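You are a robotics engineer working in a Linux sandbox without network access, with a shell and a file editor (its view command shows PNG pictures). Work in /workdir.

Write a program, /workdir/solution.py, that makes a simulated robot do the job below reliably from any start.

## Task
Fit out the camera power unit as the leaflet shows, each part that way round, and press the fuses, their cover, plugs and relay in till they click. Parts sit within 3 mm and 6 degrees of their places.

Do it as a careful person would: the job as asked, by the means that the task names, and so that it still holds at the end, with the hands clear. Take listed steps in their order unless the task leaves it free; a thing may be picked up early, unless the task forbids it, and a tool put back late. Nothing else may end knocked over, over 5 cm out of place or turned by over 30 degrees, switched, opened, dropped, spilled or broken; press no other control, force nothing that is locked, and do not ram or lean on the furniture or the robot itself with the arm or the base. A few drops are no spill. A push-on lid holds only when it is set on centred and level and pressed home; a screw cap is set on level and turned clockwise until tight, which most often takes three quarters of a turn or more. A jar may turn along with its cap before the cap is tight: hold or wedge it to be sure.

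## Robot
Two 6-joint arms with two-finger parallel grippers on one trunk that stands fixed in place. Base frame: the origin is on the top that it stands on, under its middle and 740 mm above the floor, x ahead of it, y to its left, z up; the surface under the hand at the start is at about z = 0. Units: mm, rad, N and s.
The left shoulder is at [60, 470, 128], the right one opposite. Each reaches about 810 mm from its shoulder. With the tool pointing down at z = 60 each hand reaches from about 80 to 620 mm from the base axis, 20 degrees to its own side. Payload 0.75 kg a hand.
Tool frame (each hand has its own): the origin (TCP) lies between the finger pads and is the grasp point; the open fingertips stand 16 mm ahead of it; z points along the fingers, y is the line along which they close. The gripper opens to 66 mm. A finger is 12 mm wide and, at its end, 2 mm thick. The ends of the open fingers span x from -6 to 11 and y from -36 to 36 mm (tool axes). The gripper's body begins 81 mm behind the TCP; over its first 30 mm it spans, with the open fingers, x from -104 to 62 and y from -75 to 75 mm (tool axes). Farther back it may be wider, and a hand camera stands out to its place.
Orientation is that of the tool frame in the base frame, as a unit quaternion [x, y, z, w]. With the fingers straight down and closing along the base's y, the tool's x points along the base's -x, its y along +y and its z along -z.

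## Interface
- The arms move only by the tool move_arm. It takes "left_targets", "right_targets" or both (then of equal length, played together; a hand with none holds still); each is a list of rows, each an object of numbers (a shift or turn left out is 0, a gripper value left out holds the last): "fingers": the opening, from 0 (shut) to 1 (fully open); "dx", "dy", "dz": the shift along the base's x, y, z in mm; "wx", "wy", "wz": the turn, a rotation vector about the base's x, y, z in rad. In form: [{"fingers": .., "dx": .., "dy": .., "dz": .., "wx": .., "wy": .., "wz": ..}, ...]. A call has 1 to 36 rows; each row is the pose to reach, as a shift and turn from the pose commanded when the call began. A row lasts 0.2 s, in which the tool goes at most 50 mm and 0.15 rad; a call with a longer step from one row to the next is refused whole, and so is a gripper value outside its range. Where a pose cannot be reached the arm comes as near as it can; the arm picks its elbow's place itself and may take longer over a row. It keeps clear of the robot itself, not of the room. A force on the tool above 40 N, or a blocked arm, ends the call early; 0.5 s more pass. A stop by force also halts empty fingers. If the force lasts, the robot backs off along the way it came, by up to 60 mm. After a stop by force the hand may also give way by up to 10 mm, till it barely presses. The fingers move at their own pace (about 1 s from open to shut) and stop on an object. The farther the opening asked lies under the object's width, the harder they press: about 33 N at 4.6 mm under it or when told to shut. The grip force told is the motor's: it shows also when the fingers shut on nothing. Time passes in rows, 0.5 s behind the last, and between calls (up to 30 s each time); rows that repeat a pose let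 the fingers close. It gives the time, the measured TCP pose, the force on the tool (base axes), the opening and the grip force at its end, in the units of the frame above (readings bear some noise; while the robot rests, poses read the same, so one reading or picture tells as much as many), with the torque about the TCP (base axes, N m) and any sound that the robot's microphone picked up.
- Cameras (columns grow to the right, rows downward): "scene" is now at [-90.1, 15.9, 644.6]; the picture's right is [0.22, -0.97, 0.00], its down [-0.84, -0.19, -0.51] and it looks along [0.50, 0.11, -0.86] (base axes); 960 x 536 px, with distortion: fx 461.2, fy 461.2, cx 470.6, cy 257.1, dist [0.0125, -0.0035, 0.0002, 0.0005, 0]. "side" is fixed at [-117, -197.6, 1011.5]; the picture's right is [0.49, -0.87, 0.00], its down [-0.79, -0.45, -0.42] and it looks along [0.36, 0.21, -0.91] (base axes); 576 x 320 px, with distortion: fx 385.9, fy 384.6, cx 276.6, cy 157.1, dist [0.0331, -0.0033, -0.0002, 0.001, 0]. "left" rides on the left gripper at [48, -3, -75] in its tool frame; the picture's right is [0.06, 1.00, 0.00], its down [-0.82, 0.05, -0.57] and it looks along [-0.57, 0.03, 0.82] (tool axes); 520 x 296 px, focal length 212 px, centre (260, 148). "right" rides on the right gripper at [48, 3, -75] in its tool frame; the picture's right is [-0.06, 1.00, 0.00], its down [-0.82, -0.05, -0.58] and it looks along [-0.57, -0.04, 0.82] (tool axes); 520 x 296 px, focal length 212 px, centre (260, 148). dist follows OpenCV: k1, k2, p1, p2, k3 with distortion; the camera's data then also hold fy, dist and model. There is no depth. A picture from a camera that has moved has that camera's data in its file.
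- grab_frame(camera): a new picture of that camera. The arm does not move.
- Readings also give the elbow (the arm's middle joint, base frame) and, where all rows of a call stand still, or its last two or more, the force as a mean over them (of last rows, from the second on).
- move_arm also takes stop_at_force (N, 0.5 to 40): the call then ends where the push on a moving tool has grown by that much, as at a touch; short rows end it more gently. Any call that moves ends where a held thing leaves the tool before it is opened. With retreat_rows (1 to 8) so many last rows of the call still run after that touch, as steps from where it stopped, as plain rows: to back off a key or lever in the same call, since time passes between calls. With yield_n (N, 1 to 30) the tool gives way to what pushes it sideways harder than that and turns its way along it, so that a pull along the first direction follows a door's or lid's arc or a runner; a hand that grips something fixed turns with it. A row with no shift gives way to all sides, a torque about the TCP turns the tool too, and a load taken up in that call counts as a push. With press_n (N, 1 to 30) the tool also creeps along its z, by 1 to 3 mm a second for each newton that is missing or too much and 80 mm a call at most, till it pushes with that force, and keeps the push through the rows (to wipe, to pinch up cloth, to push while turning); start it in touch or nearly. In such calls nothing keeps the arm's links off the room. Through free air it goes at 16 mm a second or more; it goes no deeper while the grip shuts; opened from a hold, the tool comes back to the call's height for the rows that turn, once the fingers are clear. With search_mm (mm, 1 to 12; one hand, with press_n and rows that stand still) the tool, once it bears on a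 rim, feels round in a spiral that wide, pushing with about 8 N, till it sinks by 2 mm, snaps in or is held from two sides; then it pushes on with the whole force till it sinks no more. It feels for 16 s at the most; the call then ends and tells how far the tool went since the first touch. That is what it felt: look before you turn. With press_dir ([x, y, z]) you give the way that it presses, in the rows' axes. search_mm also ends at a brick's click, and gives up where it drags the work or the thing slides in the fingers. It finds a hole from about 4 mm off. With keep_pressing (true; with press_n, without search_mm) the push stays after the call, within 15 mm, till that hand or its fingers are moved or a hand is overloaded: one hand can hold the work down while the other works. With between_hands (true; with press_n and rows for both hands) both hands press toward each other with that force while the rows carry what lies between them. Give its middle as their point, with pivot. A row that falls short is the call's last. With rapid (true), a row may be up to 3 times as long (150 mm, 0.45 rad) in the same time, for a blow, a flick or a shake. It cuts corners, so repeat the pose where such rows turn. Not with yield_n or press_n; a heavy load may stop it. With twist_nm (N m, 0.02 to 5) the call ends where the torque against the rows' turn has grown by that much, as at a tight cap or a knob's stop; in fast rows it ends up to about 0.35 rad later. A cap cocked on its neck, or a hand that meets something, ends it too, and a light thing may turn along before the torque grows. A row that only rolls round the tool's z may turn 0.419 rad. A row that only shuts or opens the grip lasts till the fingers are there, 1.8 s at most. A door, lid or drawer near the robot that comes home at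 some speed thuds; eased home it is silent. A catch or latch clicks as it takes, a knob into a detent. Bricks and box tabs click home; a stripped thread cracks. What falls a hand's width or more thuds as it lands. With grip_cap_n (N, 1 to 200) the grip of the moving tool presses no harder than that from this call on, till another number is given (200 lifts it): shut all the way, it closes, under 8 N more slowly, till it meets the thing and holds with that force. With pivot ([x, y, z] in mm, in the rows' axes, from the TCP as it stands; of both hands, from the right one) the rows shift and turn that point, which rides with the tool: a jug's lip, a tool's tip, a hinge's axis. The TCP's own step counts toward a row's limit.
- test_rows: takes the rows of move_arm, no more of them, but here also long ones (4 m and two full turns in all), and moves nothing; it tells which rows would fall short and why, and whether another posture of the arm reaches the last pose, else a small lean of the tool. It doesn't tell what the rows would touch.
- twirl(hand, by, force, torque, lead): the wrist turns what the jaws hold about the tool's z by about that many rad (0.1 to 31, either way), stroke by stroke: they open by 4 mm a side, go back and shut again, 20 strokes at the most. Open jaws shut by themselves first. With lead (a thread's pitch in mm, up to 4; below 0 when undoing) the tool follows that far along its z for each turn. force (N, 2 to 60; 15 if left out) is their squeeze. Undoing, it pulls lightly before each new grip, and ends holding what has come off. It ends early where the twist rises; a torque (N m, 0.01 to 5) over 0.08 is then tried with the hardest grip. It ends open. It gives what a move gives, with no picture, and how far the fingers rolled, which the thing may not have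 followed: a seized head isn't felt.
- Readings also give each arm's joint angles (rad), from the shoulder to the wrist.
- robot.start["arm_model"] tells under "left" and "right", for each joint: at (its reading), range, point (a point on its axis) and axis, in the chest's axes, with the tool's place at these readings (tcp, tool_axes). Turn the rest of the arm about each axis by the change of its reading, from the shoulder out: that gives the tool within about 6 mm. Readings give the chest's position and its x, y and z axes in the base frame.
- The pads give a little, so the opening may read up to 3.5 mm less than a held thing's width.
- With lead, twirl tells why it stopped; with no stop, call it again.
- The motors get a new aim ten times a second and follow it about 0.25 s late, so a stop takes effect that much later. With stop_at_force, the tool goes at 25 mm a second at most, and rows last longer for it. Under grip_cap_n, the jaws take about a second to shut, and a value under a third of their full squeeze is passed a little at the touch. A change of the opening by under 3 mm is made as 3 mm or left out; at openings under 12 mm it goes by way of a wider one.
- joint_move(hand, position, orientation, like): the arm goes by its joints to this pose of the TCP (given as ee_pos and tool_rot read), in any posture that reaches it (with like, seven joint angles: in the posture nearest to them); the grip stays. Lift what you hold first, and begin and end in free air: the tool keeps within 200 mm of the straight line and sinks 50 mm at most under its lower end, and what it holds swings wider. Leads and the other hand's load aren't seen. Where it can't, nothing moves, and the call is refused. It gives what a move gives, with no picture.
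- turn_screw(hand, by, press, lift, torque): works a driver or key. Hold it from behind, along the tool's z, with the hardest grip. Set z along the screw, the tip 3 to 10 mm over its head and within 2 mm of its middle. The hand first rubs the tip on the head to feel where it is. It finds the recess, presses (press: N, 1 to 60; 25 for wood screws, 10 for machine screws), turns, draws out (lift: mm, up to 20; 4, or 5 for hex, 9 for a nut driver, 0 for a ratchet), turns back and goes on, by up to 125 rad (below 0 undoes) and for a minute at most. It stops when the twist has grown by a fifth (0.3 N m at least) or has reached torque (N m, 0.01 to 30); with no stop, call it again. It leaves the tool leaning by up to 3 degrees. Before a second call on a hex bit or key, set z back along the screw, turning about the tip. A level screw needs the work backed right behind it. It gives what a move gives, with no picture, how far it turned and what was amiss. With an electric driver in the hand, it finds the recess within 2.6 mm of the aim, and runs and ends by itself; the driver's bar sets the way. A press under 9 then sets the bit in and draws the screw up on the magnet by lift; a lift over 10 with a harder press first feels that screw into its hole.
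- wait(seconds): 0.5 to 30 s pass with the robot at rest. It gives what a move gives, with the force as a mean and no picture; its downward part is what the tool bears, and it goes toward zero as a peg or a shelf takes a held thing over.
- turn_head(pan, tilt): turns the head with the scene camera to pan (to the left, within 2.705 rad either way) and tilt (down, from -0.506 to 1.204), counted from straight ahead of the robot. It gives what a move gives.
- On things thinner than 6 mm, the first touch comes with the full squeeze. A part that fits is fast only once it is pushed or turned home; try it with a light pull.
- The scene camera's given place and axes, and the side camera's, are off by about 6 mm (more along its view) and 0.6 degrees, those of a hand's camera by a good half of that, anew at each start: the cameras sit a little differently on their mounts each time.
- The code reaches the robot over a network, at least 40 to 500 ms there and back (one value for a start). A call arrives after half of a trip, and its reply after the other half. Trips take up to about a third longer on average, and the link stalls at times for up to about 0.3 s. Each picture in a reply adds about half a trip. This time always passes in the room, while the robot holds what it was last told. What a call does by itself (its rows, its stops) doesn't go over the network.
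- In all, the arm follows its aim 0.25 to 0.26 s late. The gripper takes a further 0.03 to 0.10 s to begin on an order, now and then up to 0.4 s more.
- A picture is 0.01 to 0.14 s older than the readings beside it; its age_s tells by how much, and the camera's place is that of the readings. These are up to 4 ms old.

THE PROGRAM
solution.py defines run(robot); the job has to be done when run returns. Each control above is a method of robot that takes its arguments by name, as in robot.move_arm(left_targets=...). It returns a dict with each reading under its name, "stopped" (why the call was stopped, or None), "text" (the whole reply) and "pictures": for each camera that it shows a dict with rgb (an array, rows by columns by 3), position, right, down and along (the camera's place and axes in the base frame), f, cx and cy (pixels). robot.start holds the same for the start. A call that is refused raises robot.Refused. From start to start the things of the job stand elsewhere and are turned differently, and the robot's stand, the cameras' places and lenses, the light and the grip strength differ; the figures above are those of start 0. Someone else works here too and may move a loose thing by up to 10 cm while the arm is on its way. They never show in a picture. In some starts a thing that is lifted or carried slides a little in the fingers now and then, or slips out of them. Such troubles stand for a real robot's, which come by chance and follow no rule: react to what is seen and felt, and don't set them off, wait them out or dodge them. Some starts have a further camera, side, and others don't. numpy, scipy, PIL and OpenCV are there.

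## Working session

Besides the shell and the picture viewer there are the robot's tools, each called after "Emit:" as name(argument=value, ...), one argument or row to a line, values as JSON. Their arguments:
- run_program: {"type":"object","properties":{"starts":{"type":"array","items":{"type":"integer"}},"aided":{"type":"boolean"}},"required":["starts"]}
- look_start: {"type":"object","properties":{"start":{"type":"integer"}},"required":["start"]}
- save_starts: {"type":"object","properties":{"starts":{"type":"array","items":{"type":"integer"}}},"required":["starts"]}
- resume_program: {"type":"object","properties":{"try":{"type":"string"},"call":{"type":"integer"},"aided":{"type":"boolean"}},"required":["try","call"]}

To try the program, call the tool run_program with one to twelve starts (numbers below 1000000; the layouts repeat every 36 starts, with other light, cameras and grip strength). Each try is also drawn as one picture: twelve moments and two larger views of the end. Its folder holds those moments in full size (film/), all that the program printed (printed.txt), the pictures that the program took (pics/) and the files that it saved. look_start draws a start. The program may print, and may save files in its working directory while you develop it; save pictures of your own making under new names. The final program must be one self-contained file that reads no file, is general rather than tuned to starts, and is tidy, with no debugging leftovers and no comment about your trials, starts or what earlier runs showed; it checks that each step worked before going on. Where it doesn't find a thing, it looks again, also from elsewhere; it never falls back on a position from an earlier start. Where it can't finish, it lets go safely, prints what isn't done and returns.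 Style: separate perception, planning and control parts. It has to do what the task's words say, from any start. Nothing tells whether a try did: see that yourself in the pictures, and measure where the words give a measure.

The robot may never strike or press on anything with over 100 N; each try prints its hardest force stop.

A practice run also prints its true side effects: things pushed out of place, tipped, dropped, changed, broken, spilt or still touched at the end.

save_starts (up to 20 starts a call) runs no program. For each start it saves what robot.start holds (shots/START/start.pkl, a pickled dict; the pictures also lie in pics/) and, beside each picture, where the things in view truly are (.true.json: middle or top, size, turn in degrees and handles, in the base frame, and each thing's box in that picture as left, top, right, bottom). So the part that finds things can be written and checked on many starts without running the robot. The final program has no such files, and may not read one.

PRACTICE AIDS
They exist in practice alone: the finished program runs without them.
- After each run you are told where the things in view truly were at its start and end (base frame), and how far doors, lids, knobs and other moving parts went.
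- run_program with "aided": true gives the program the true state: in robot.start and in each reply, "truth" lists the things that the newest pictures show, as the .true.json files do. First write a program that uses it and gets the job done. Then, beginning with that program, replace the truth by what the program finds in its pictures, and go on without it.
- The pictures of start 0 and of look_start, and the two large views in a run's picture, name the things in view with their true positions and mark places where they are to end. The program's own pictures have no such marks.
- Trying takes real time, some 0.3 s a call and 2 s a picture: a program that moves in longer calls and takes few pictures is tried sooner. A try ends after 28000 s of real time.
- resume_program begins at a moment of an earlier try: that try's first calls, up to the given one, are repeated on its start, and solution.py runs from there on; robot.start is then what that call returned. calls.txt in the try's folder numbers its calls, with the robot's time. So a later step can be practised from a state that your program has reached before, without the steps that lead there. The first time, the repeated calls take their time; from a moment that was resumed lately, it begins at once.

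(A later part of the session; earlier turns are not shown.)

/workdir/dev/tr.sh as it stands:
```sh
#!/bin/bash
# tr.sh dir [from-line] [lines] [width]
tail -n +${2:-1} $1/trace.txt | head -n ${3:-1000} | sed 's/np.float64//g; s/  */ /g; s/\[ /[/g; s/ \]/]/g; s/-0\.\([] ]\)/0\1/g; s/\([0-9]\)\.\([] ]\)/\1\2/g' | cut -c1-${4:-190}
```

Emit:
resume_program(
  try="runs/024_start1",
  call=42,
  aided=true,
)

```text
start 1: the program ran to its end; ended at 169 s after 16 calls; force stops 0; side effects: psu supply is still touched; picture: runs/027_start1/film.png
truly, at the start (base frame, mm): supply module middle [250.0, 389.0, 17.0], turned 155.0 degrees; backup battery middle [125.0, 2.0, 26.0], turned 4.0 degrees; purple fuse middle [481.0, -242.0, 3.0], turned 131.0 degrees; pink fuse middle [249.0, -210.0, 6.0], turned -84.0 degrees; orange fuse middle [361.0, -206.0, 6.0], turned 1.0 degrees; red fuse middle [424.0, -159.0, 3.0], turned -32.0 degrees; output plug middle [182.0, -187.0, 6.0], turned -123.0 degrees; output plug middle [99.0, -121.0, 6.0], turned -77.0 degrees; output plug middle [163.0, -130.0, 6.0], turned -87.0 degrees; output plug middle [524.0, -204.0, 6.0], turned 21.0 degrees; blue relay middle [503.0, 165.0, 14.0], turned 145.0 degrees; fuse cover middle [419.0, 331.0, 14.0], turned -70.0 degrees; power unit chassis middle [313.0, 100.0, 11.0], turned -90.0 degrees; fuse stand middle [302.0, -126.0, 8.0], turned -91.0 degrees; sealing ring middle [380.0, -376.0, 18.0], turned -90.0 degrees; sensor board middle [296.0, -376.0, 23.0], turned -90.0 degrees
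truly, at the end (base frame, mm): supply module middle [375.0, 145.0, 53.0], turned -143.0 degrees; backup battery middle [118.0, 4.0, 26.0], turned 9.0 degrees; purple fuse middle [481.0, -242.0, 3.0], turned 131.0 degrees; pink fuse middle [249.0, -210.0, 6.0], turned -84.0 degrees; orange fuse middle [361.0, -206.0, 6.0], turned 1.0 degrees; red fuse middle [424.0, -159.0, 3.0], turned -32.0 degrees; output plug middle [182.0, -187.0, 6.0], turned -123.0 degrees; output plug middle [99.0, -121.0, 6.0], turned -77.0 degrees; output plug middle [163.0, -130.0, 6.0], turned -87.0 degrees; output plug middle [524.0, -204.0, 6.0], turned 21.0 degrees; blue relay middle [503.0, 165.0, 14.0], turned 145.0 degrees; fuse cover middle [419.0, 331.0, 14.0], turned -70.0 degrees; power unit chassis middle [297.0, 118.0, 11.0], turned -108.0 degrees; power board middle [296.0, -464.0, 21.0], turned -90.0 degrees; diode ring middle [380.0, -464.0, 19.0], turned -90.0 degrees; sensor board middle [296.0, -376.0, 23.0], turned -90.0 degrees
```

```bash
cd /workdir && dev/tr.sh runs/027_start1 1 2000 150 | cut -c6-
```

```text
 0 at [370 165.4 67.7] -87 51.8 [2.9 -2.5 4.9]
2 6 CHECKPOINT 42 insert supply
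3 6 held 51.8 [0 0 0 -0.1 0 0] ev 0.72
3 7 chassis 0.74 88 [0 -0.3 0 -0.1 0.1 0]
3 7 off seat [-0.3 -0.3 28.9 -0.5 -0.5 0.1] [2.9 -2.5 4.9] TRUE [-0.1 -1.1 28.2] y-90 t1
4 7 at [373.7 164.9 55.3] -90 51.5 [3.2 -3.6 8.7]
5 7 held 51.5 [-1.5 0.3 0.2 0.3 -1.5 -0.1] ev -0.03
5 8 chassis 0.74 73 [0.1 0 -0.1 0.2 -0.2 0]
5 8 off seat [-0.8 0.9 17.7 1.1 -0.3 0] [3.2 -3.6 8.7] TRUE [-0.1 -0.1 0.2] y-90 t0
6 8 at [373.9 164.9 54.7] -89 51.5 [3.6 -4.9 16.5]
7 8 at [374 164.9 54.1] -89 51.5 [2.4 -1.3 19.6]
8 8 at [374 164.5 53.1] -89 51.5 [-0.8 1.8 22.4]
9 8 at [374.2 164.4 52.9] -89 51.5 [-7.3 9.2 22.6]
9 8 lined up 10.5 [0.4 0.7 15.5 -0.1 -0.3 0]
0 8 at [374.3 163.8 50] -89 51.5 [-5.1 5.6 25.2]
0 8 lowered 8.0 [0.5 0 12.7 -0.5 -0.3 0.1] [-5.1 5.6 25.2]
1 8 TEXT the left tool went since the first touch: [0.7, 1.6, -1.7]
1 8 at [375.1 164.8 48.5] -89 51.5 [-4.2 -8.3 4.9]
2 8 held 51.5 SLID [-3.5 -0.3 11.3 0.7 -3.2 0.3] ev 0.72
2 9 chassis 0.73 72 [0.1 -0.1 0.1 0.1 0 -0.1]
2 9 off seat [0.9 1.5 0 0.1 0.5 0.1] [-4.2 -8.3 4.9] TRUE [0.9 0.9 0.2] y-90 t0
3 9 at [375.1 165.1 48.2] -89 51.5 [-1.1 -9.1 22.1]
4 9 at [378.6 177.4 34.5] -87 60.5 [1.3 -3.7 5.9]
5 9 at [383.7 189.7 53.5] -85 60.8 [-3.4 0.1 -8.5]
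6 9 at [382.9 188.6 50.3] -85 61.2 [0.2 -1.5 8.1]
6 9 part [374.2 162.9 23.1]
7 9 at [384.1 156 82.7] -177 66.0 [7.9 -6.5 1.8]
8 9 chassis 0.08 6 [-4.8 5.2 -4.7 0 -0.3 0.2]
8 9 the chassis is not where it was
```

```bash
cd /workdir && for r in runs/021_start0 runs/023_start4 runs/024_start5 runs/024_start8; do echo $r; dev/tr.sh $r 1 3000 130 | grep -v fuse\$ | grep 'CHECKPOINT.*insert\|lowered\|went since\|TROUBLE\|stopped\|SLID' | awk '/CHECKPOINT/{name=$7" "$8; next} {if (name !~ /fuse$/ || $0 ~ /TROUBLE|SLID/) {$1=$2=$3=""; print name, $0}}' | sed 's/the left tool went since the first touch//' ; done
```

```text
runs/021_start0
supply     lowered 0.0 -1.0 [-0.3 -0.3 -0.2 -0.2 0 -0.2] [-1.1 0.3 6.2]
battery     lowered 0.0 -1.0 [-0.1 -2.2 -1 0.1 0.1 -0.3] [-18 23.1 -5.7]
battery     lowered 0.0 4.0 [0.3 0.2 9.7 0 -0.2 -0.1] [2.6 -5.8 13.6]
battery     lowered 0 4.74 [-0.5 -0.5 9.7 0 -0.2 -0.1] [0.9 -5.6 14.7]
battery     lowered -1 4.75 [0 -1.6 9.6 0.3 0 0.2] [-3 5.1 12.4]
battery     lowered 1 4.55 [-0.2 0.9 9.5 0 -0.2 -0.1] [-1 -2.9 12.2]
battery     lowered -2 4.55 [-0.1 -2.6 9.4 -0.3 -0.3 0] [2.3 -4.4 11.8]
battery     lowered 2 4.36 [-0.5 1.5 9.4 -0.1 -0.1 0.1] [-8 12.8 9.6]
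battery     lowered 0.0 4.0 [-0.1 0.3 8.9 -0.1 -0.3 -0.2] [-7.1 11.5 10]
battery     lowered 0 3.9 [-0.2 0.6 8.3 0.2 -0.3 -0.3] [2.3 -8.5 13.8]
battery     lowered -1 3.28 [-0.2 -1.6 7.9 0 -0.2 0.1] [-8.5 10.8 10.6]
battery     lowered 1 2.92 [0.8 -0.3 7.7 -0.4 -0.6 -0.4] [7.4 -18.4 16]
battery     TEXT stopped in row 4 (left hand): the held thing left the tool
battery     lowered -2 2.69 [-0.9 -0.4 2 0.1 -0.1 0.1] [0.7 -2.2 -1.2]
battery     TROUBLE it has slipped out
battery     TROUBLE it is not where it seemed to be
battery     TROUBLE it is not where it seemed to be
battery     lowered 0.0 1.5 [-0.5 0 5.9 0 -0.1 0.3] [-1.8 -1.6 12.2]
battery     lowered 0 0.92 [-0.9 0.1 5.7 0 0 0.2] [-3.5 1.2 11.5]
battery     lowered -1 0.73 [-0.6 0 5.7 0.1 0.1 0.1] [-2.3 1.7 12.8]
battery     lowered 1 0.71 [-0.5 -0.1 4.7 -0.1 -0.1 0] [-9.3 11 10]
battery     lowered 0.0 1.5 [-0.5 -0.5 5.7 -0.6 -0.2 -0.3] [-9.5 10.1 11.3]
battery     lowered 0 3.21 [-0.4 -0.6 6.9 -0.5 -0.1 -0.1] [-0.7 5.1 13]
battery     lowered -1 -0.57 [1.1 0.7 2.9 -0.4 0.1 0.4] [-10.4 6.9 9.2]
battery     lowered 0.0 1.5 [-0.5 0.5 5 -0.7 -0.3 -0.2] [-0.1 2.7 11.9]
battery     lowered 0 0.03 [-0.1 -1.1 5.5 -0.7 -0.5 -0.1] [-8.4 10.2 11]
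battery     lowered -1 0.53 [0.2 0.4 3.3 -0.4 0 -0.2] [1.9 0.2 9.2]
battery     lowered 0.0 1.5 [-0.4 -0.8 6.9 -0.6 -0.3 -0.4] [-4.2 8.6 12.8]
battery     lowered 0 -0.55 [-0.7 -0.2 4.3 -0.6 -0.2 -0.3] [-6.1 5.9 10.8]
battery     TROUBLE it is not where it seemed to be
fuse cover    lowered 0.0 8.6 [0.6 -0.6 12.9 -0.4 -0.3 -0.1] [5.1 -7.7 16.1]
fuse cover    TEXT : [-2.3, 0.9, -13.2] | heard: snap | stopped in row 2 (left hand): it sa
plug     lowered 0.0 1.5 [-0.5 -0.7 6.4 -0.4 -0.2 0] [-9.9 2.5 16.9]
plug     TEXT : [-1.2, 1.0, -6.0] | stopped in row 2 (left hand): it sank and bears ag
plug     lowered 0.0 1.5 [0.9 -0.6 6.3 -1 -0.4 0.5] [-7.3 5.5 14.7]
plug     TEXT : [-1.1, 0.8, -6.6] | stopped in row 2 (left hand): it sank and bears ag
plug     TROUBLE the fingers do not get down beside it
plug     lowered 0.0 1.5 [0.1 0 7.1 -0.5 -0.4 0.4] [-6.2 8.9 16.4]
plug     TEXT : [-0.5, -0.2, -5.3] | stopped in row 2 (left hand): it sank and bears a
plug     lowered 0.0 1.5 [-0.5 0.2 1 -0.1 0.1 -0.1] [-1 -2.6 4.8]
relay     lowered 0.0 0.9 [-0.5 -0.4 5.1 0.2 -0.3 0.1] [-3 -0.4 9]
runs/023_start4
supply     lowered -2.0 [0 0.8 0.8 -0.1 0 -0.3] [-4.9 4.9 4.9]
battery     lowered -2.0 [-0.5 -0.3 -1.3 -0.1 -0.1 -0.1] [-2.8 3.2 2.2]
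battery     lowered 0.5 [0.2 -0.6 3.2 -0.5 -0.2 0.1] [-4.4 6.3 13.6]
battery     lowered 0.5 [0.6 0.2 4.8 -0.2 -0.2 0] [-7.6 16 11.4]
battery     lowered 0.5 [-0.1 -1.1 4.4 -0.7 -0.3 -0.1] [-0.8 4.3 13.1]
battery     held 17.8 SLID [3.1 0.1 -2.1 0 5.6 0] ev 0.58
battery     lowered 0.5 [-0.2 -1.1 2.4 -0.2 -0.2 0] [-2.6 1.2 11.9]
fuse cover    lowered 0.1 [0.1 0 1.6 0.1 0.1 0.1] [1.3 -3.9 2.8]
plug     lowered 0.5 [0.7 0 2.6 -0.1 -0.1 -0.1] [-2.9 -0.6 13.1]
plug     lowered 0.5 [0.3 0.2 3.6 -0.4 0 0.2] [-2.9 13.1 13.9]
plug     held 14.4 SLID [-3.1 0 2.2 0.1 -3.8 0.1] ev 0.51
plug     lowered 3.0 [0.2 -0.6 6.6 -0.1 -0.2 0] [-5 3.2 16.6]
plug     TEXT : [0.7, 0.1, -5.2] | stopped in row 2 (left hand): it sank and bears aga
plug     held 14.4 SLID [1.3 0.1 3.2 0 1.9 0] ev 0.61
plug     lowered 0.5 [0.7 0.2 1.3 0 -0.1 0] [-1 6.7 6.5]
relay     held 26.6 SLID [8.4 0.1 6.9 -0.1 1.2 0.3] ev 0.44
relay     lowered 2.4 [-0.1 0.3 2.8 0.3 -0.1 0.3] [-1.7 -2.7 7]
relay     TEXT stopped in row 3 (left hand): the force on the tool passed its limit at 40 N (the readings are from after the st
relay     lowered 2.4 [0.3 -0.2 4 0.1 0.1 0] [0.2 -0.5 10.3]
relay     TROUBLE it did not sit right
runs/024_start5
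    TROUBLE it is not where it seemed to be
supply     lowered -2.0 [0.6 -0.1 -0.2 -0.1 0 0] [6.6 -0.4 13.6]
battery     lowered -2.0 [0.3 -2.3 0.1 -0.6 -0.5 0] [2.1 -1.2 2.5]
battery     lowered 0.5 [0.5 -0.2 4.2 0 -0.4 -0.1] [0 -3.2 12.1]
battery     lowered 0.5 [0 -1.6 2.9 -0.6 -0.3 -0.1] [-3.9 0.7 11.6]
battery     lowered 0.5 [0.2 -1.8 3.8 -0.5 0 0] [0.2 2.7 13.5]
battery     lowered 0.5 [0.2 -1.1 4.6 -0.5 -0.3 0] [0.9 2.5 12.3]
fuse cover    lowered 0.1 [0.2 -0.5 -0.2 0 -0.1 -0.1] [0.3 -0.3 8]
fuse cover    held 14.6 SLID [-0.5 0 0.9 0.1 -4 -0.2] ev 0.54
plug     lowered 0.5 [0.6 -0.3 1.5 0 0 0] [2.3 -3 7.7]
plug     held 14.6 SLID [-0.3 0.1 0.9 0 -4.2 -0.1] ev 0.57
plug     lowered 0.5 [0.7 -1 1.3 -0.2 0.1 -0.3] [-0.1 -3.9 6.8]
plug     held 14.6 SLID [-0.4 0 1.1 0.1 -4.4 -0.2] ev 0.58
plug     lowered 0.5 [0.6 0 2.2 0.1 -0.2 0.3] [-0.4 -2.8 7.3]
plug     lowered 0.5 [0.7 -0.2 0.9 -0.2 -0.2 0.3] [-3.7 5.1 6.1]
relay     lowered 2.4 [0 -0.5 4.9 0.1 0 -0.5] [-2.1 6 7.2]
runs/024_start8
supply     lowered -2.0 [0.1 0.4 0 0.1 -0.2 -0.1] [0.9 -0.3 7.7]
battery     lowered -2.0 [-0.3 -1.2 -1.2 -0.3 -0.2 0.1] [10.5 -15.8 8.6]
battery     lowered 0.5 [-0.6 0.6 5 0.2 0 0.2] [2.5 -10.3 14.3]
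battery     lowered 3.0 [-0.5 -1.6 7 -0.6 -0.5 -0.4] [-1.7 2.2 13.3]
battery     lowered 0.5 [-0.5 0 4.7 -0.6 -0.4 0] [-2 1.4 10.4]
battery     lowered 0.5 [0.1 -1.5 6 -0.4 -0.2 -0.1] [-0.4 3.9 12.6]
battery     lowered 0.5 [0 -0.9 4.5 -0.4 -0.4 -0.2] [-1.9 3.1 11.5]
fuse cover    lowered 0.1 [-0.2 0.2 0.7 0 0 -0.1] [0.3 -2.5 8]
plug     lowered 3.0 [0.1 -1.1 6.7 -0.5 -0.1 0.1] [-6.3 -1.3 16.7]
plug     TEXT : [-0.7, 0.6, -5.7] | stopped in row 2 (left hand): it sank and bears ag
plug     lowered 0.5 [0.2 -1.2 6.4 -0.5 -0.3 0.1] [-7.1 4.1 20.2]
plug     TEXT : [-1.4, 1.0, -9.1] | heard: snap | stopped in row 2 (left hand): it san
plug     lowered 3.0 [0 0.1 8.3 -0.4 -0.5 0] [-8.1 -1.6 16.7]
plug     TEXT : [-0.7, -0.2, -5.5] | stopped in row 2 (left hand): it sank and bears a
plug     lowered 3.0 [0.3 -0.5 6.7 -0.2 -0.2 -0.1] [-0.5 1.7 9.3]
plug     TEXT : [-0.9, 0.1, -5.5] | stopped in row 2 (left hand): it sank and bears ag
relay     lowered 2.4 [-0.2 -0.2 4.8 -0.1 0 0] [-4.4 12.7 5.7]
```

```bash
cd /workdir; ls; wc -l src/*.py; cat src/70_job.py
```

```text
build.py
dev
layouts.txt
pics
runs
shots
solution.py
src
start0
truthlib.py
view
    90 src/10_geometry.py
    92 src/20_kinematics.py
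   217 src/30_shapes.py
   262 src/40_vision.py
    96 src/42_hand.py
    92 src/44_parts.py
   208 src/46_survey.py
    91 src/48_scene.py
   191 src/50_planning.py
   163 src/52_grips.py
   250 src/60_control.py
   347 src/70_job.py
  2099 total


# ======================================================================================
# The job
# ======================================================================================

ATTEMPTS = 8


class Job:
    """Takes the leaflet's steps in their order, and checks each before the next."""

    def __init__(self, robot):
        self.scene = Scene()
        self.cell = Cell(robot, self.scene)
        self.left, self.hold = self.cell.arms["left"], None

    def run(self):
        for parts in (self.scene.parts[:self.scene.parts.index(self.scene.cover)], self.scene.parts):
            for _ in range(3):
                if not all(part.done or self.attempt(self.fit, part) for part in parts):
                    return
                for part in self.scene.within_reach():
                    self.attempt(self.check, part)
                if all(part.done for part in parts):
                    break
            else:
                return

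    def attempt(self, step, *arguments):
        for _ in range(ATTEMPTS):
            try:
                step(*arguments)
                return True
            except (Trouble, self.cell.robot.Refused) as trouble:
                trace("TROUBLE", trouble)  #dev
                self.get_clear()
        return False

    def finish(self):
        self.get_clear()
        for side in self.cell.arms:
            self.attempt(self.cell.park, side)
        missing = [part.kind.name for part in self.scene.parts if not part.done]
        print("Not done: " + ", ".join(missing) if missing else "All parts are fitted.")

    def get_clear(self):
        """After trouble: puts back what is held, and takes the hands out of touch."""
        try:
            if self.hold is not None:
                self.hold.arm.set_gap(0)
                if self.hold.arm.gap > 2:
                    self.hold.arm.rise(max(5.0, 45 - self.hold.pose[2, 3]))
                    self.put(self.hold.origin)
        except (Trouble, self.cell.robot.Refused):
            pass
        if self.hold is not None:
            self.hold.part.last_seen = apply(self.hold.pose, self.hold.part.shape.centre)
            self.let_go()
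        for arm in self.cell.arms.values():
            if arm.pose[2, 3] < 70:
                arm.rise(70 - arm.pose[2, 3])

    def fit(self, part):
        checkpoint("fit " + part.kind.name, self)  #dev
        if not part.seated:
            self.find(part)
            for _ in range(4):
                move = self.choose(part)
                self.pick(part, move)
                if move.place is None:
                    self.insert()
                    break
                self.put(move.place)
            else:
                raise Trouble("it can't be brought into a hold that fits")
        self.secure(part)

    def check(self, part):
        checkpoint("check " + part.kind.name, self)  #dev
        if part.seated:
            self.secure(part)

    # Finding

    def find(self, part):
        """Gets a rough pose of the part: from the head, else by going over the table with the hands."""
        self.cell.survey()
        if self.scene.chassis.pose is None:
            raise Trouble("the chassis is not in sight")
        self.cell.calibrate("left")
        for place in self.hiding_places(part) if part.pose is None else ():
            side = "left" if place[1] > -80 else "right"
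            self.cell.calibrate(side)
            try:
                overview = Overview(self.cell.view(side, place, 230))
            except Trouble:
                continue
            keep("search " + part.kind.name, overview.picture)  #dev
            allowed = self.scene.open_cells(overview, [self.scene.chassis])
            part.pose = find_parts(overview, [part], allowed, self.scene.missed, 0.5).get(part)
            if part.pose is not None:
                break
        if part.pose is None:
            self.scene.missed.clear()
            raise Trouble("it is nowhere to be seen")

    def hiding_places(self, part):
        places = [] if part.last_seen is None else [part.last_seen]
        places += [thing.centre for thing in self.scene.stand()] + [self.scene.chassis.centre]
        rows = [(x, y, 0) for row, y in enumerate(range(540, -400, -170)) for x in (110, 280, 450)[::(-1) ** row]]
        return [np.r_[place[:2], 10.0] for place in places + rows]

    def choose(self, part):
        """Measures the part with the hand that is to take it, and plans that move."""
        planners, chassis = self.cell.planners, self.scene.chassis
        side = "left" if any(picks(planners["left"], "left", part, part.pose, False)) else None
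        side = side or ("left" if part.centre[1] > -40 else "right")
        self.locate(side, part)
        move = next_move(planners, ["left", "right"], part, chassis.pose)
        if move is not None and move.side != side:
            self.locate(move.side, part)
            move = next_move(planners, [move.side], part, chassis.pose)
        if move is None:
            raise Trouble("there is no way to take it")
        return move

    def locate(self, side, part):
        """Measures a part's pose from two sides, and from a third where its two ends are hard to tell apart."""
        self.cell.calibrate(side)
        kind, centre, pictures = part.kind, part.centre, []
        part.last_seen = centre
        while len(pictures) < 3:
            pictures.append(self.cell.view(side, centre, 145 if kind.small else 205, pictures, [part]))
            if len(pictures) > 1:
                score, lead, fit = recognise(pictures, kind, centre, 16)
                tint = np.mean([colour_match(picture, kind, fit.pose) for picture in pictures])
                trace("located", kind.name, side, "score", score, "lead", lead, "tint", tint, fit.share, fit.count, apply(fit.pose, part.shape.centre), fit.pose[2, :3], "was", centre)  #dev
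                if lead > 0.1 or (score > 0.5 and lead > 0.04):
                    break
        for picture in pictures: keep("look " + kind.name, picture, [(kind.name, fit.pose)])  #dev
        if score < (0.4 if kind.small else 0.25) or fit.share < 0.45 or tint < 0.03:
            self.scene.missed.append((kind, centre))
            raise Trouble("it is not where it seemed to be")
        part.pose, part.doubt = fit.pose, 0.0
        self.scene.sight_neighbours(pictures, part)

    # Taking and laying down

    def pick(self, part, move):
        arm, grip, shape = self.cell.arms[move.side], move.grip, part.kind.fine
        trace("pick", part.kind.name, move.side, "cost", move.cost, "gap", move.gap, "depth", grip.depth, "width", grip.width, (part.pose @ grip.pose)[:3, 2], "staged" if move.place is not None else "")  #dev
        self.cell.travel(move.side, shift(z=grip.depth + 14) @ part.pose @ grip.pose, move.gap)
        picture = arm.look()
        fit = fit_closely(picture, shape, part.pose, [1.5, 1.5, 0.3], 0.015, picture.pose[:3, :3])
        trace("  above", fit.share, step_between(part.pose, fit.pose) * D, "ev", evidence(picture, shape, fit.pose))  #dev
        keep("above " + part.kind.name, picture, [(part.kind.name, fit.pose)])  #dev
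        if evidence(picture, shape, fit.pose) < 0.3:
            raise Trouble("it is no longer there")
        part.pose, goal = fit.pose, fit.pose @ grip.pose
        for height in (grip.depth + 3, 2.5, -0.7, -1.2, -2.0):
            if not arm.move(shift(z=height) @ goal, 6, free=height > 0):
                raise Trouble("the hand met something on its way down")
            if height < 0 and step_between(goal, arm.pose)[2] < 0.2 * grip.depth:
                break
        off = step_between(np.eye(4), inverse(goal) @ arm.pose)
        trace("  down", height, step_between(goal, arm.pose) * D, arm.force)  #dev
        if step_between(goal, arm.pose)[2] > 0.7 * grip.depth:
            raise Trouble("the fingers do not get down beside it")
        grasp = grip.pose @ shift(off[0], 0, off[2]) @ turn(1, off[4])
        self.hold = hold = Hold(arm, part, grip, part.pose, grasp, grasp)
        arm.set_gap(0)
        trace("  shut", arm.gap, step_between(goal, arm.pose) * D)  #dev
        if not hold.firm():
            self.let_go()
            raise Trouble("the fingers did not shut on it as they should")
        part.seated = part.clicked = False
        arm.move(shift(z=22) @ goal, 6)
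        self.regard(1.0)
        hold.grasp = hold.tool

    def regard(self, doubt):
        """Looks at the held part and notes how it sits in the fingers; gives the picture."""
        hold = self.hold
        if not hold.firm():
            raise Trouble("it has slipped out")
        picture = hold.arm.look(hold.grip.width + 2.5)
        downs = np.unique([[0, 0, -1], (-hold.pose[:3, :3] @ hold.origin[2, :3]).round(1)], axis=0)
        hold.part.pose, slid = fit_held(picture, hold.arm.pose, hold.part.kind.fine, hold.grasp, doubt, downs)
        hold.tool = inverse(hold.part.pose) @ hold.arm.pose
        trace("  held", hold.arm.gap, "SLID" if slid else "", step_between(inverse(hold.grasp), inverse(hold.tool)) * D, "ev", evidence(picture, hold.part.kind.fine, hold.part.pose))  #dev
        keep("held " + hold.part.kind.name, picture, [(hold.part.kind.name, hold.part.pose)], tool=hold.arm.pose, gap=hold.arm.gap, grasp=hold.grasp, doubt=doubt, chassis=self.scene.chassis.pose)  #dev
        if slid:
            hold.grasp = hold.tool
        return picture

    def put(self, place):
        hold = self.hold
        self.cell.travel(hold.arm.side, shift(z=14) @ place @ hold.tool, None, hold)
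        self.regard(0.7)
        for height in (3, -0.7):
            hold.arm.move(shift(z=height) @ place @ hold.tool, 5, free=height > 0)
        hold.part.pose = place
        self.let_go()

    def let_go(self):
        hold, self.hold = self.hold, None
        hold.arm.set_gap(min(FULL_GAP, max(hold.arm.gap, hold.grip.width) + 9))
        hold.arm.rise(hold.grip.depth + 18, 6)

    # Fitting

    def insert(self):
        """Sets the held part into its seat, and lets it go once it is caught there."""
        hold, arm, chassis = self.hold, self.left, self.scene.chassis
        part, kind = hold.part, hold.part.kind
        way = best_seat(self.cell.planners["left"], part, chassis.pose, hold.tool, hold.grip.width)[0]
        if way is None:
            raise Trouble("held like this, it does not go into its seat")
        part.seat = seats_of(part, np.eye(4))[way]

        def goal(height):
            return shift(z=height) @ chassis.pose @ part.seat @ hold.tool

        def aim_anew():
            if not self.scene.sight_chassis(self.regard(0.5)):
                raise Trouble("the chassis is not where it was")
            trace("  off seat", off() * D, arm.force, truth_note(self, part))  #dev

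        def off():
            return step_between(goal(0), arm.pose)

        def caught():
            return off()[2] < kind.entry + 0.35 * (kind.rim - kind.entry) or self.hear(part)

        self.cell.travel("left", goal(kind.rim + 14), None, hold)
        checkpoint("insert " + kind.name, self)  #dev
        for _ in range(4):
            aim_anew()
            arm.move(goal(kind.rim + 6), 4)
            aim_anew()
            for height in kind.rim + np.array([3, 2, 1, 0.5]):
                if arm.move(goal(height), 4) and np.linalg.norm(off()[:2]) < 0.6:
                    break
            trace("  lined up", height, off() * D)  #dev
            for height in np.arange(kind.rim - 2, kind.entry - 3, -2.5):
                if not arm.move(goal(height), 3, free=False) or off()[2] > height + 3.5:
                    break
            trace("  lowered", height, off() * D, arm.force)  #dev
            if not kind.thin and not caught():
                arm.feel_in(10 if kind.clicks else 6)
            if kind.clicks and off()[2] < kind.rim - 1.5:
                self.bear_down(part, shift(z=off()[2]) @ goal(0), 22 if kind.thin else 13)
            aim_anew()
            if caught():
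                arm.push(arm.pose, 3)
                part.seated = True
                return self.let_go()
            arm.rise(kind.rim + 12 - off()[2], 4)
        raise Trouble("it does not find its way into its seat")

    def hear(self, part):
        """Whether the part at hand has clicked in. After a pop no part is trusted to be fast."""
        while self.left.sounds:
            sound = self.left.sounds.pop(0)
            for other in self.scene.within_reach() if sound == "pop" else ():
                other.clicked = False
            part.clicked |= sound == "snap"
        return part.clicked

    def bear_down(self, part, pose, most):
        """Pushes harder and harder, up to this force, till the part clicks; the tool is kept over the pose meanwhile."""
        clicked, lean = self.hear(part), np.zeros(2)
        for force in range(4, most + 1, 3):
            lean = np.clip(lean - 0.7 * step_between(pose, self.left.pose)[:2] * (force > 4), -3, 3)
            going = self.left.push(shift(*lean) @ pose, force)
            trace("  push", force, step_between(pose, self.left.pose) * D, self.left.force, lean)  #dev
            if not going or self.left.force[2] > 36 or (self.hear(part) and not clicked):
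                break

    def inspect(self, part):
        """Measures a part in the chassis; gives its step from its seat, or None if it doesn't show there."""
        picture = self.left.look()
        if not self.scene.sight_chassis(picture):
            raise Trouble("the chassis is not where it was")
        seat, shape = self.scene.chassis.pose @ part.seat, part.kind.fine
        picture = picture.without([other for other in self.scene.within_reach() if hides(other, part, picture)])
        poses = [fit_closely(picture, shape, shift(z=height) @ seat, [1, 1, 3], 0.03).pose for height in (0, 3, 6, 9)]
        scores = [evidence(picture, shape, pose) for pose in poses]
        part.pose = poses[int(np.argmax(scores))]
        trace("  inspect", part.kind.name, step_between(seat, part.pose) * D, "ev", (100 * np.array(scores)).astype(int), truth_note(self, part))  #dev
        keep("inspect " + part.kind.name, picture, [(part.kind.name, part.pose), ("chassis", self.scene.chassis.pose)])  #dev
        return step_between(seat, part.pose) if max(scores) > 0.35 else None

    def secure(self, part):
        """Checks a part that was let go in its seat, and presses it till it is fast; takes it out again if it won't be."""
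        seat, kind = self.scene.chassis.pose @ part.seat, part.kind
        tool, gap = pressing_tool(self.cell.planners["left"], part, seat, self.left.q)
        self.cell.travel("left", shift(z=26) @ seat @ tool, FULL_GAP)
        for presses in range(3):
            off = self.inspect(part)
            if off is None:
                part.seated, part.done, part.last_seen = False, False, part.centre
                raise Trouble("it is not in its seat")
            fast = not kind.clicks or (self.hear(part) and (presses or part.done)) or (presses == 2 and off[2] < 1.3)
            if fast and off[2] < 2.8:
                part.clicked, part.done = kind.clicks, True
                return
            if kind.clicks and presses < 2:
                self.press(part, tool, gap, max(0.0, off[2]))
        part.done = False
        self.refit(part)

    def press(self, part, tool, gap, above):
        arm, goal = self.left, self.scene.chassis.pose @ part.seat @ tool
        arm.move(shift(z=above + 12) @ goal, 6)
        arm.set_gap(gap)
        for height in (above + 6, above + 2, above):
            arm.move(shift(z=height) @ goal, 4, free=height > above)
        self.bear_down(part, goal, 13 if self.hear(part) else 28)
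        arm.rise(26 - step_between(goal, arm.pose)[2], 6)
        arm.set_gap(FULL_GAP)

    def refit(self, part):
        """Lifts a part that sits badly, and sets it in once more."""
        move = fitting_move(self.cell.planners["left"], part, part.pose, self.scene.chassis.pose)
        if move is not None:
            self.pick(part, move)
            self.insert()
        raise Trouble("it did not sit right")


def hides(other, part, picture):
    """Whether one part stands between the camera and another."""
    eye = picture.pose[:3, 3]
    rays = (apply(part.pose, part.shape.corners) - eye) @ other.pose[:3, :3]
    return other is not part and (other.shape.cast(apply(inverse(other.pose), eye), rays)[0] < 1).any()


def run(robot):
    robot = Counted(robot)  #dev
    job = Job(robot)
    job = resumed(job)  #dev
    try:
        job.run()
    finally:
        job.finish()
```

```bash
cd /workdir; cat src/60_control.py
```

```text
# ======================================================================================
# Control
# ======================================================================================

class Trouble(Exception):
    """A step that did not work out."""


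STIFFNESS = np.array([147.0, 240.0, 290.0, 72.0, 105.0, 9.0])


class Friction:
    """Each joint trails its command: it rests `sag` past it, less `play` in the way that it last moved."""

    DRIFT = np.array([0.0015, 0.006, 0.004, 0.003, 0.003, 0.002])
    NOISE = np.array([0.001, 0.0015, 0.0018, 0.003, 0.0025, 0.003])

    def __init__(self):
        self.state = np.c_[np.zeros(6), [0.003, 0.018, 0.008, 0.004, 0.005, 0.004]]
        self.doubt = np.array([np.diag([size, size / 2]) ** 2 for size in self.DRIFT])

    @property
    def play(self):
        return self.state[:, 1]

    def sag(self, q):
        usual = np.array([0, -0.005, 0.006, 0, 0.001, 0]) + [0, 0.0032, 0, 0.022, 0.005, 0] * Kinematics.weight_torques(q)
        return usual + self.state[:, 0]

    def command(self, q, ways):
        return q - self.sag(q) + ways * self.play

    def forget(self, amount):
        self.doubt += np.array([np.diag([size, size / 5]) ** 2 for size in self.DRIFT * min(amount + 0.25, 1.5)])

    def learn(self, q, command, ways):
        misses = np.clip(command - self.command(q, ways), -0.03, 0.03)
        for joint in np.flatnonzero(ways):
            slope = np.array([1.0, -ways[joint]])
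            gain = self.doubt[joint] @ slope / (slope @ self.doubt[joint] @ slope + self.NOISE[joint] ** 2)
            self.state[joint] -= gain * misses[joint]
            self.doubt[joint] -= np.outer(gain, slope @ self.doubt[joint])
        self.state[:, 1] = np.clip(self.play, 0.001, 0.03)


class Arm:
    """Moves one arm by its true pose, with the joints' friction made up for."""

    def __init__(self, robot, side):
        self.robot, self.side = robot, side
        self.kinematics, self.friction = Kinematics(side), Friction()
        self.sounds = []
        self.note(robot.start)
        self.kinematics.note_camera(self.read_pose, robot.start["pictures"][side]["position"])
        self.aim, self.sure = self.read_pose, False

    def note(self, reply):
        trace_text(reply)  #dev
        self.reply = reply
        self.read_pose = make_pose(reply[f"{self.side}_ee_pos"], Rotation.from_quat(reply[f"{self.side}_tool_rot"]).as_matrix())
        self.q = self.kinematics.read_joints(self.read_pose)
        self.gap = reply[f"{self.side}_finger_gap"]
        self.force = np.array(reply[f"{self.side}_wrist_force"])
        self.listen(reply)

    def listen(self, reply):
        for line in reply.get("text", "").splitlines():
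            if line.startswith("heard"):
                self.sounds += line.replace(",", " ").split()[1:]

    @property
    def pose(self):
        return self.kinematics.true_pose(self.q)

    def look(self, gap=None):
        """A picture from the hand, placed where the camera truly is, with the fingers hidden."""
        reply = self.robot.grab_frame(camera=self.side)
        self.listen(reply)
        picture = Picture.develop(reply["pictures"][self.side])
        self.q = self.kinematics.read_joints(picture.pose @ inverse(self.kinematics.read_mount))
        picture.pose = self.pose @ self.kinematics.mount
        picture.hidden = finger_mask(picture, self.kinematics.mount, gap or self.gap)
        return picture

    def settle(self):
        """Gives the arm an absolute aim in free air, so that the aim is known again."""
        aim = self.kinematics.read_pose(self.friction.command(self.q, 0))
        try:
            self.note(self.robot.joint_move(hand=self.side, position=aim[:3, 3].tolist(),
                                            orientation=Rotation.from_matrix(aim[:3, :3]).as_quat().tolist()))
        except self.robot.Refused as refusal:
            trace("REFUSED", refusal)  #dev
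            return
        self.aim, self.sure = aim, not self.reply["stopped"]

    def send(self, poses, gap=None, **options):
        """Plays aims as rows; False where the arm was stopped or fell short."""
        aims = [self.aim]
        for pose in poses:
            start, step = aims[-1], step_between(aims[-1], pose)
            parts = int(max(np.linalg.norm(step[:3]) / 48, np.linalg.norm(step[3:]) / 0.145)) + 1
            aims += [moved(start, step * (part + 1) / parts) for part in range(parts)]
        aims = aims[1:]
        while aims:
            rows = []
            while aims and len(rows) < 36 and np.linalg.norm((step := step_between(self.aim, aims[0]))[3:]) < 2.8:
                last = aims.pop(0)
                rows.append(dict(zip(("dx", "dy", "dz", "wx", "wy", "wz"), step.round(5).tolist())))
                if gap is not None:
                    rows[-1]["fingers"] = float(np.clip(gap / FULL_GAP, 0, 1))
            self.note(self.robot.move_arm(**{f"{self.side}_targets": rows}, **options))
            self.aim = last
            if self.reply["stopped"] or "out of reach" in self.reply["text"]:
                self.aim, self.sure = self.read_pose, False
                return False
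        return True

    def follow(self, path, gap=None, free=True):
        """Goes through the joint readings, a row each; a move through free air tells more about the friction."""
        anchor, ways, commands = self.q.copy(), np.zeros(6), []
        for q in path:
            moving = abs(q - anchor) > 0.001
            ways[moving], anchor[moving] = np.sign(q - anchor)[moving], q[moving]
            commands.append(self.friction.command(q, ways))
        self.friction.forget(abs(path[-1] - self.q).max())
        done = self.send([self.kinematics.read_pose(command) for command in commands + commands[-1:]], gap)
        if done and free and self.sure:
            self.friction.learn(self.q, commands[-1], ways)
        return done

    def move(self, goal, speed=12.0, **options):
        """A short straight move; speed is per row."""
        path = straight_path(self.kinematics, self.pose, goal, speed)
        return path is not None and self.follow(path, **options)

    def push(self, pose, force):
        """Bears down with the fingertips, with about this force once the tool has come to the pose."""
        q = self.kinematics.true_joints(pose)
        torques = self.kinematics.jacobian(q).T @ np.r_[0, 0, -force, np.cross(pose[:3, :3] @ TIP, [0, 0, -force])] / 1000
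        aim = self.kinematics.read_pose(self.friction.command(q, np.clip(torques / 0.5, -1, 1)) + torques / STIFFNESS)
        return self.send([moved(self.aim, step_between(self.aim, aim) * share) for share in (0.5, 1, 1, 1)])

    def feel_in(self, force):
        """Feels round in a small spiral, with the held part on a rim, till the part sinks."""
        self.send([self.aim] * 2, press_n=force, search_mm=4, press_dir=[0, 0, -1])
        self.aim, self.sure = self.read_pose, False

    def set_gap(self, gap):
        return self.send([self.aim], gap)

    def rise(self, height, speed=8.0):
        """Goes straight up, out of touch with anything."""
        self.move(shift(z=height) @ self.pose, speed, free=False)
        if not self.sure:
            self.settle()


@dataclass
class Hold:
    """A part in a hand. `grasp` is the tool's pose in the part's frame when it last settled there, and `tool` as last seen."""
    arm: Arm
    part: Part
    grip: Grip
    origin: np.ndarray
    grasp: np.ndarray
    tool: np.ndarray

    @property
    def pose(self):
        return self.arm.pose @ inverse(self.tool)

    def firm(self):
        return abs(self.arm.gap + 1.5 - self.grip.width) < 3.5


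class Cell:
    """Both arms, moved among what is known of the table. One works while the other waits at its side."""

    def __init__(self, robot, scene):
        self.robot, self.scene = robot, scene
        self.arms = {side: Arm(robot, side) for side in ("left", "right")}
        self.planners = {side: Planner(arm.kinematics, scene) for side, arm in self.arms.items()}
        self.calibrated, self.parked = set(), set()

    def travel(self, side, pose, gap=None, hold=None):
        self.park("right" if side == "left" else "left")
        self.parked.discard(side)
        self._go(self.arms[side], pose, gap, hold)

    def park(self, side):
        if side not in self.parked:
            self._go(self.arms[side], shift(300, 470 if side == "left" else -470, 250) @ DOWN, FULL_GAP)
            self.parked.add(side)

    def _go(self, arm, pose, gap, hold=None):
        balls, skip, speed = hand_balls(max(arm.gap, gap or 0)), [], 34.0
        if hold is not None:
            balls, skip, speed = np.vstack([balls, load_balls(hold.part.shape, hold.tool)]), [hold.part], 24.0
        if not arm.sure:
            arm.settle()
        for margin in (12.0, 5.0) if arm.side in self.calibrated else (28.0, 14.0):
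            path = self.planners[arm.side].route(arm.q, pose, balls, margin, speed, skip)
            if path is not None:
                if not arm.follow(path, gap):
                    raise Trouble("the arm was stopped on its way")
                return
        raise Trouble("the arm has no free way")

    def survey(self, pan=0.1):
        """Takes a picture of the whole table from the head, with both arms out of the way."""
        for side in self.arms:
            self.park(side)
        self.robot.turn_head(pan=pan, tilt=0.98)
        self.scene.update(Picture.develop(self.robot.grab_frame(camera="scene")["pictures"]["scene"]))

    def view(self, side, point, distance, earlier=(), skip=()):
        """A picture of a point from the hand, if possible from another side than the earlier pictures."""
        views = [view for farther in (0, 35) for view in self.planners[side].views(point, distance + farther, skip=skip)]
        views = views or self.planners[side].views(point, distance + 70, (-25, 0, 25, 45), 8.0, skip)
        view = best_view(views, self.arms[side].q, [unit(picture.pose[:3, 3] - point) for picture in earlier])
        if view is None:
            raise Trouble("the hand's camera can't get a view")
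        self.travel(side, view.pose, FULL_GAP)
        return self.arms[side].look()

    def calibrate(self, side):
        """Learns where a hand truly is, from pictures of the chassis; the left hand's findings set the frame."""
        if side in self.calibrated:
            return
        arm, chassis = self.arms[side], self.scene.chassis.pose
        views = [view for target in apply(chassis, [[-40, 60, 15], [-40, -60, 15], [30, 0, 15]]) for distance in (165, 230)
                 for view in self.planners[side].views(target, distance, (-25, 0, 25, 45), 24) if view.blocked > -4]
        shots = []
        for view in spread_views(views, arm.q, 10):
            self.travel(side, view.pose, FULL_GAP)
            picture = arm.look()
            shots.append((arm.q, picture))
        found = shots and calibrate(arm.kinematics, shots, arm.gap, chassis, self.scene.seated())
        if not shots or found is None or np.linalg.norm((found - chassis)[:3, 3]) > 40:
            arm.kinematics.errors = Kinematics.USUAL_ERRORS
            for q, picture in shots: keep("cal " + side, picture, [("chassis", found)], q=q)  #dev
            raise Trouble("the hand's camera does not find the chassis")
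        trace("calibrated", side, step_between(chassis, found))  #dev
        if side == "left":
            self.scene.anchor(found)
        else:
            arm.kinematics.move_foot(chassis @ inverse(found))
        self.calibrated.add(side)
```

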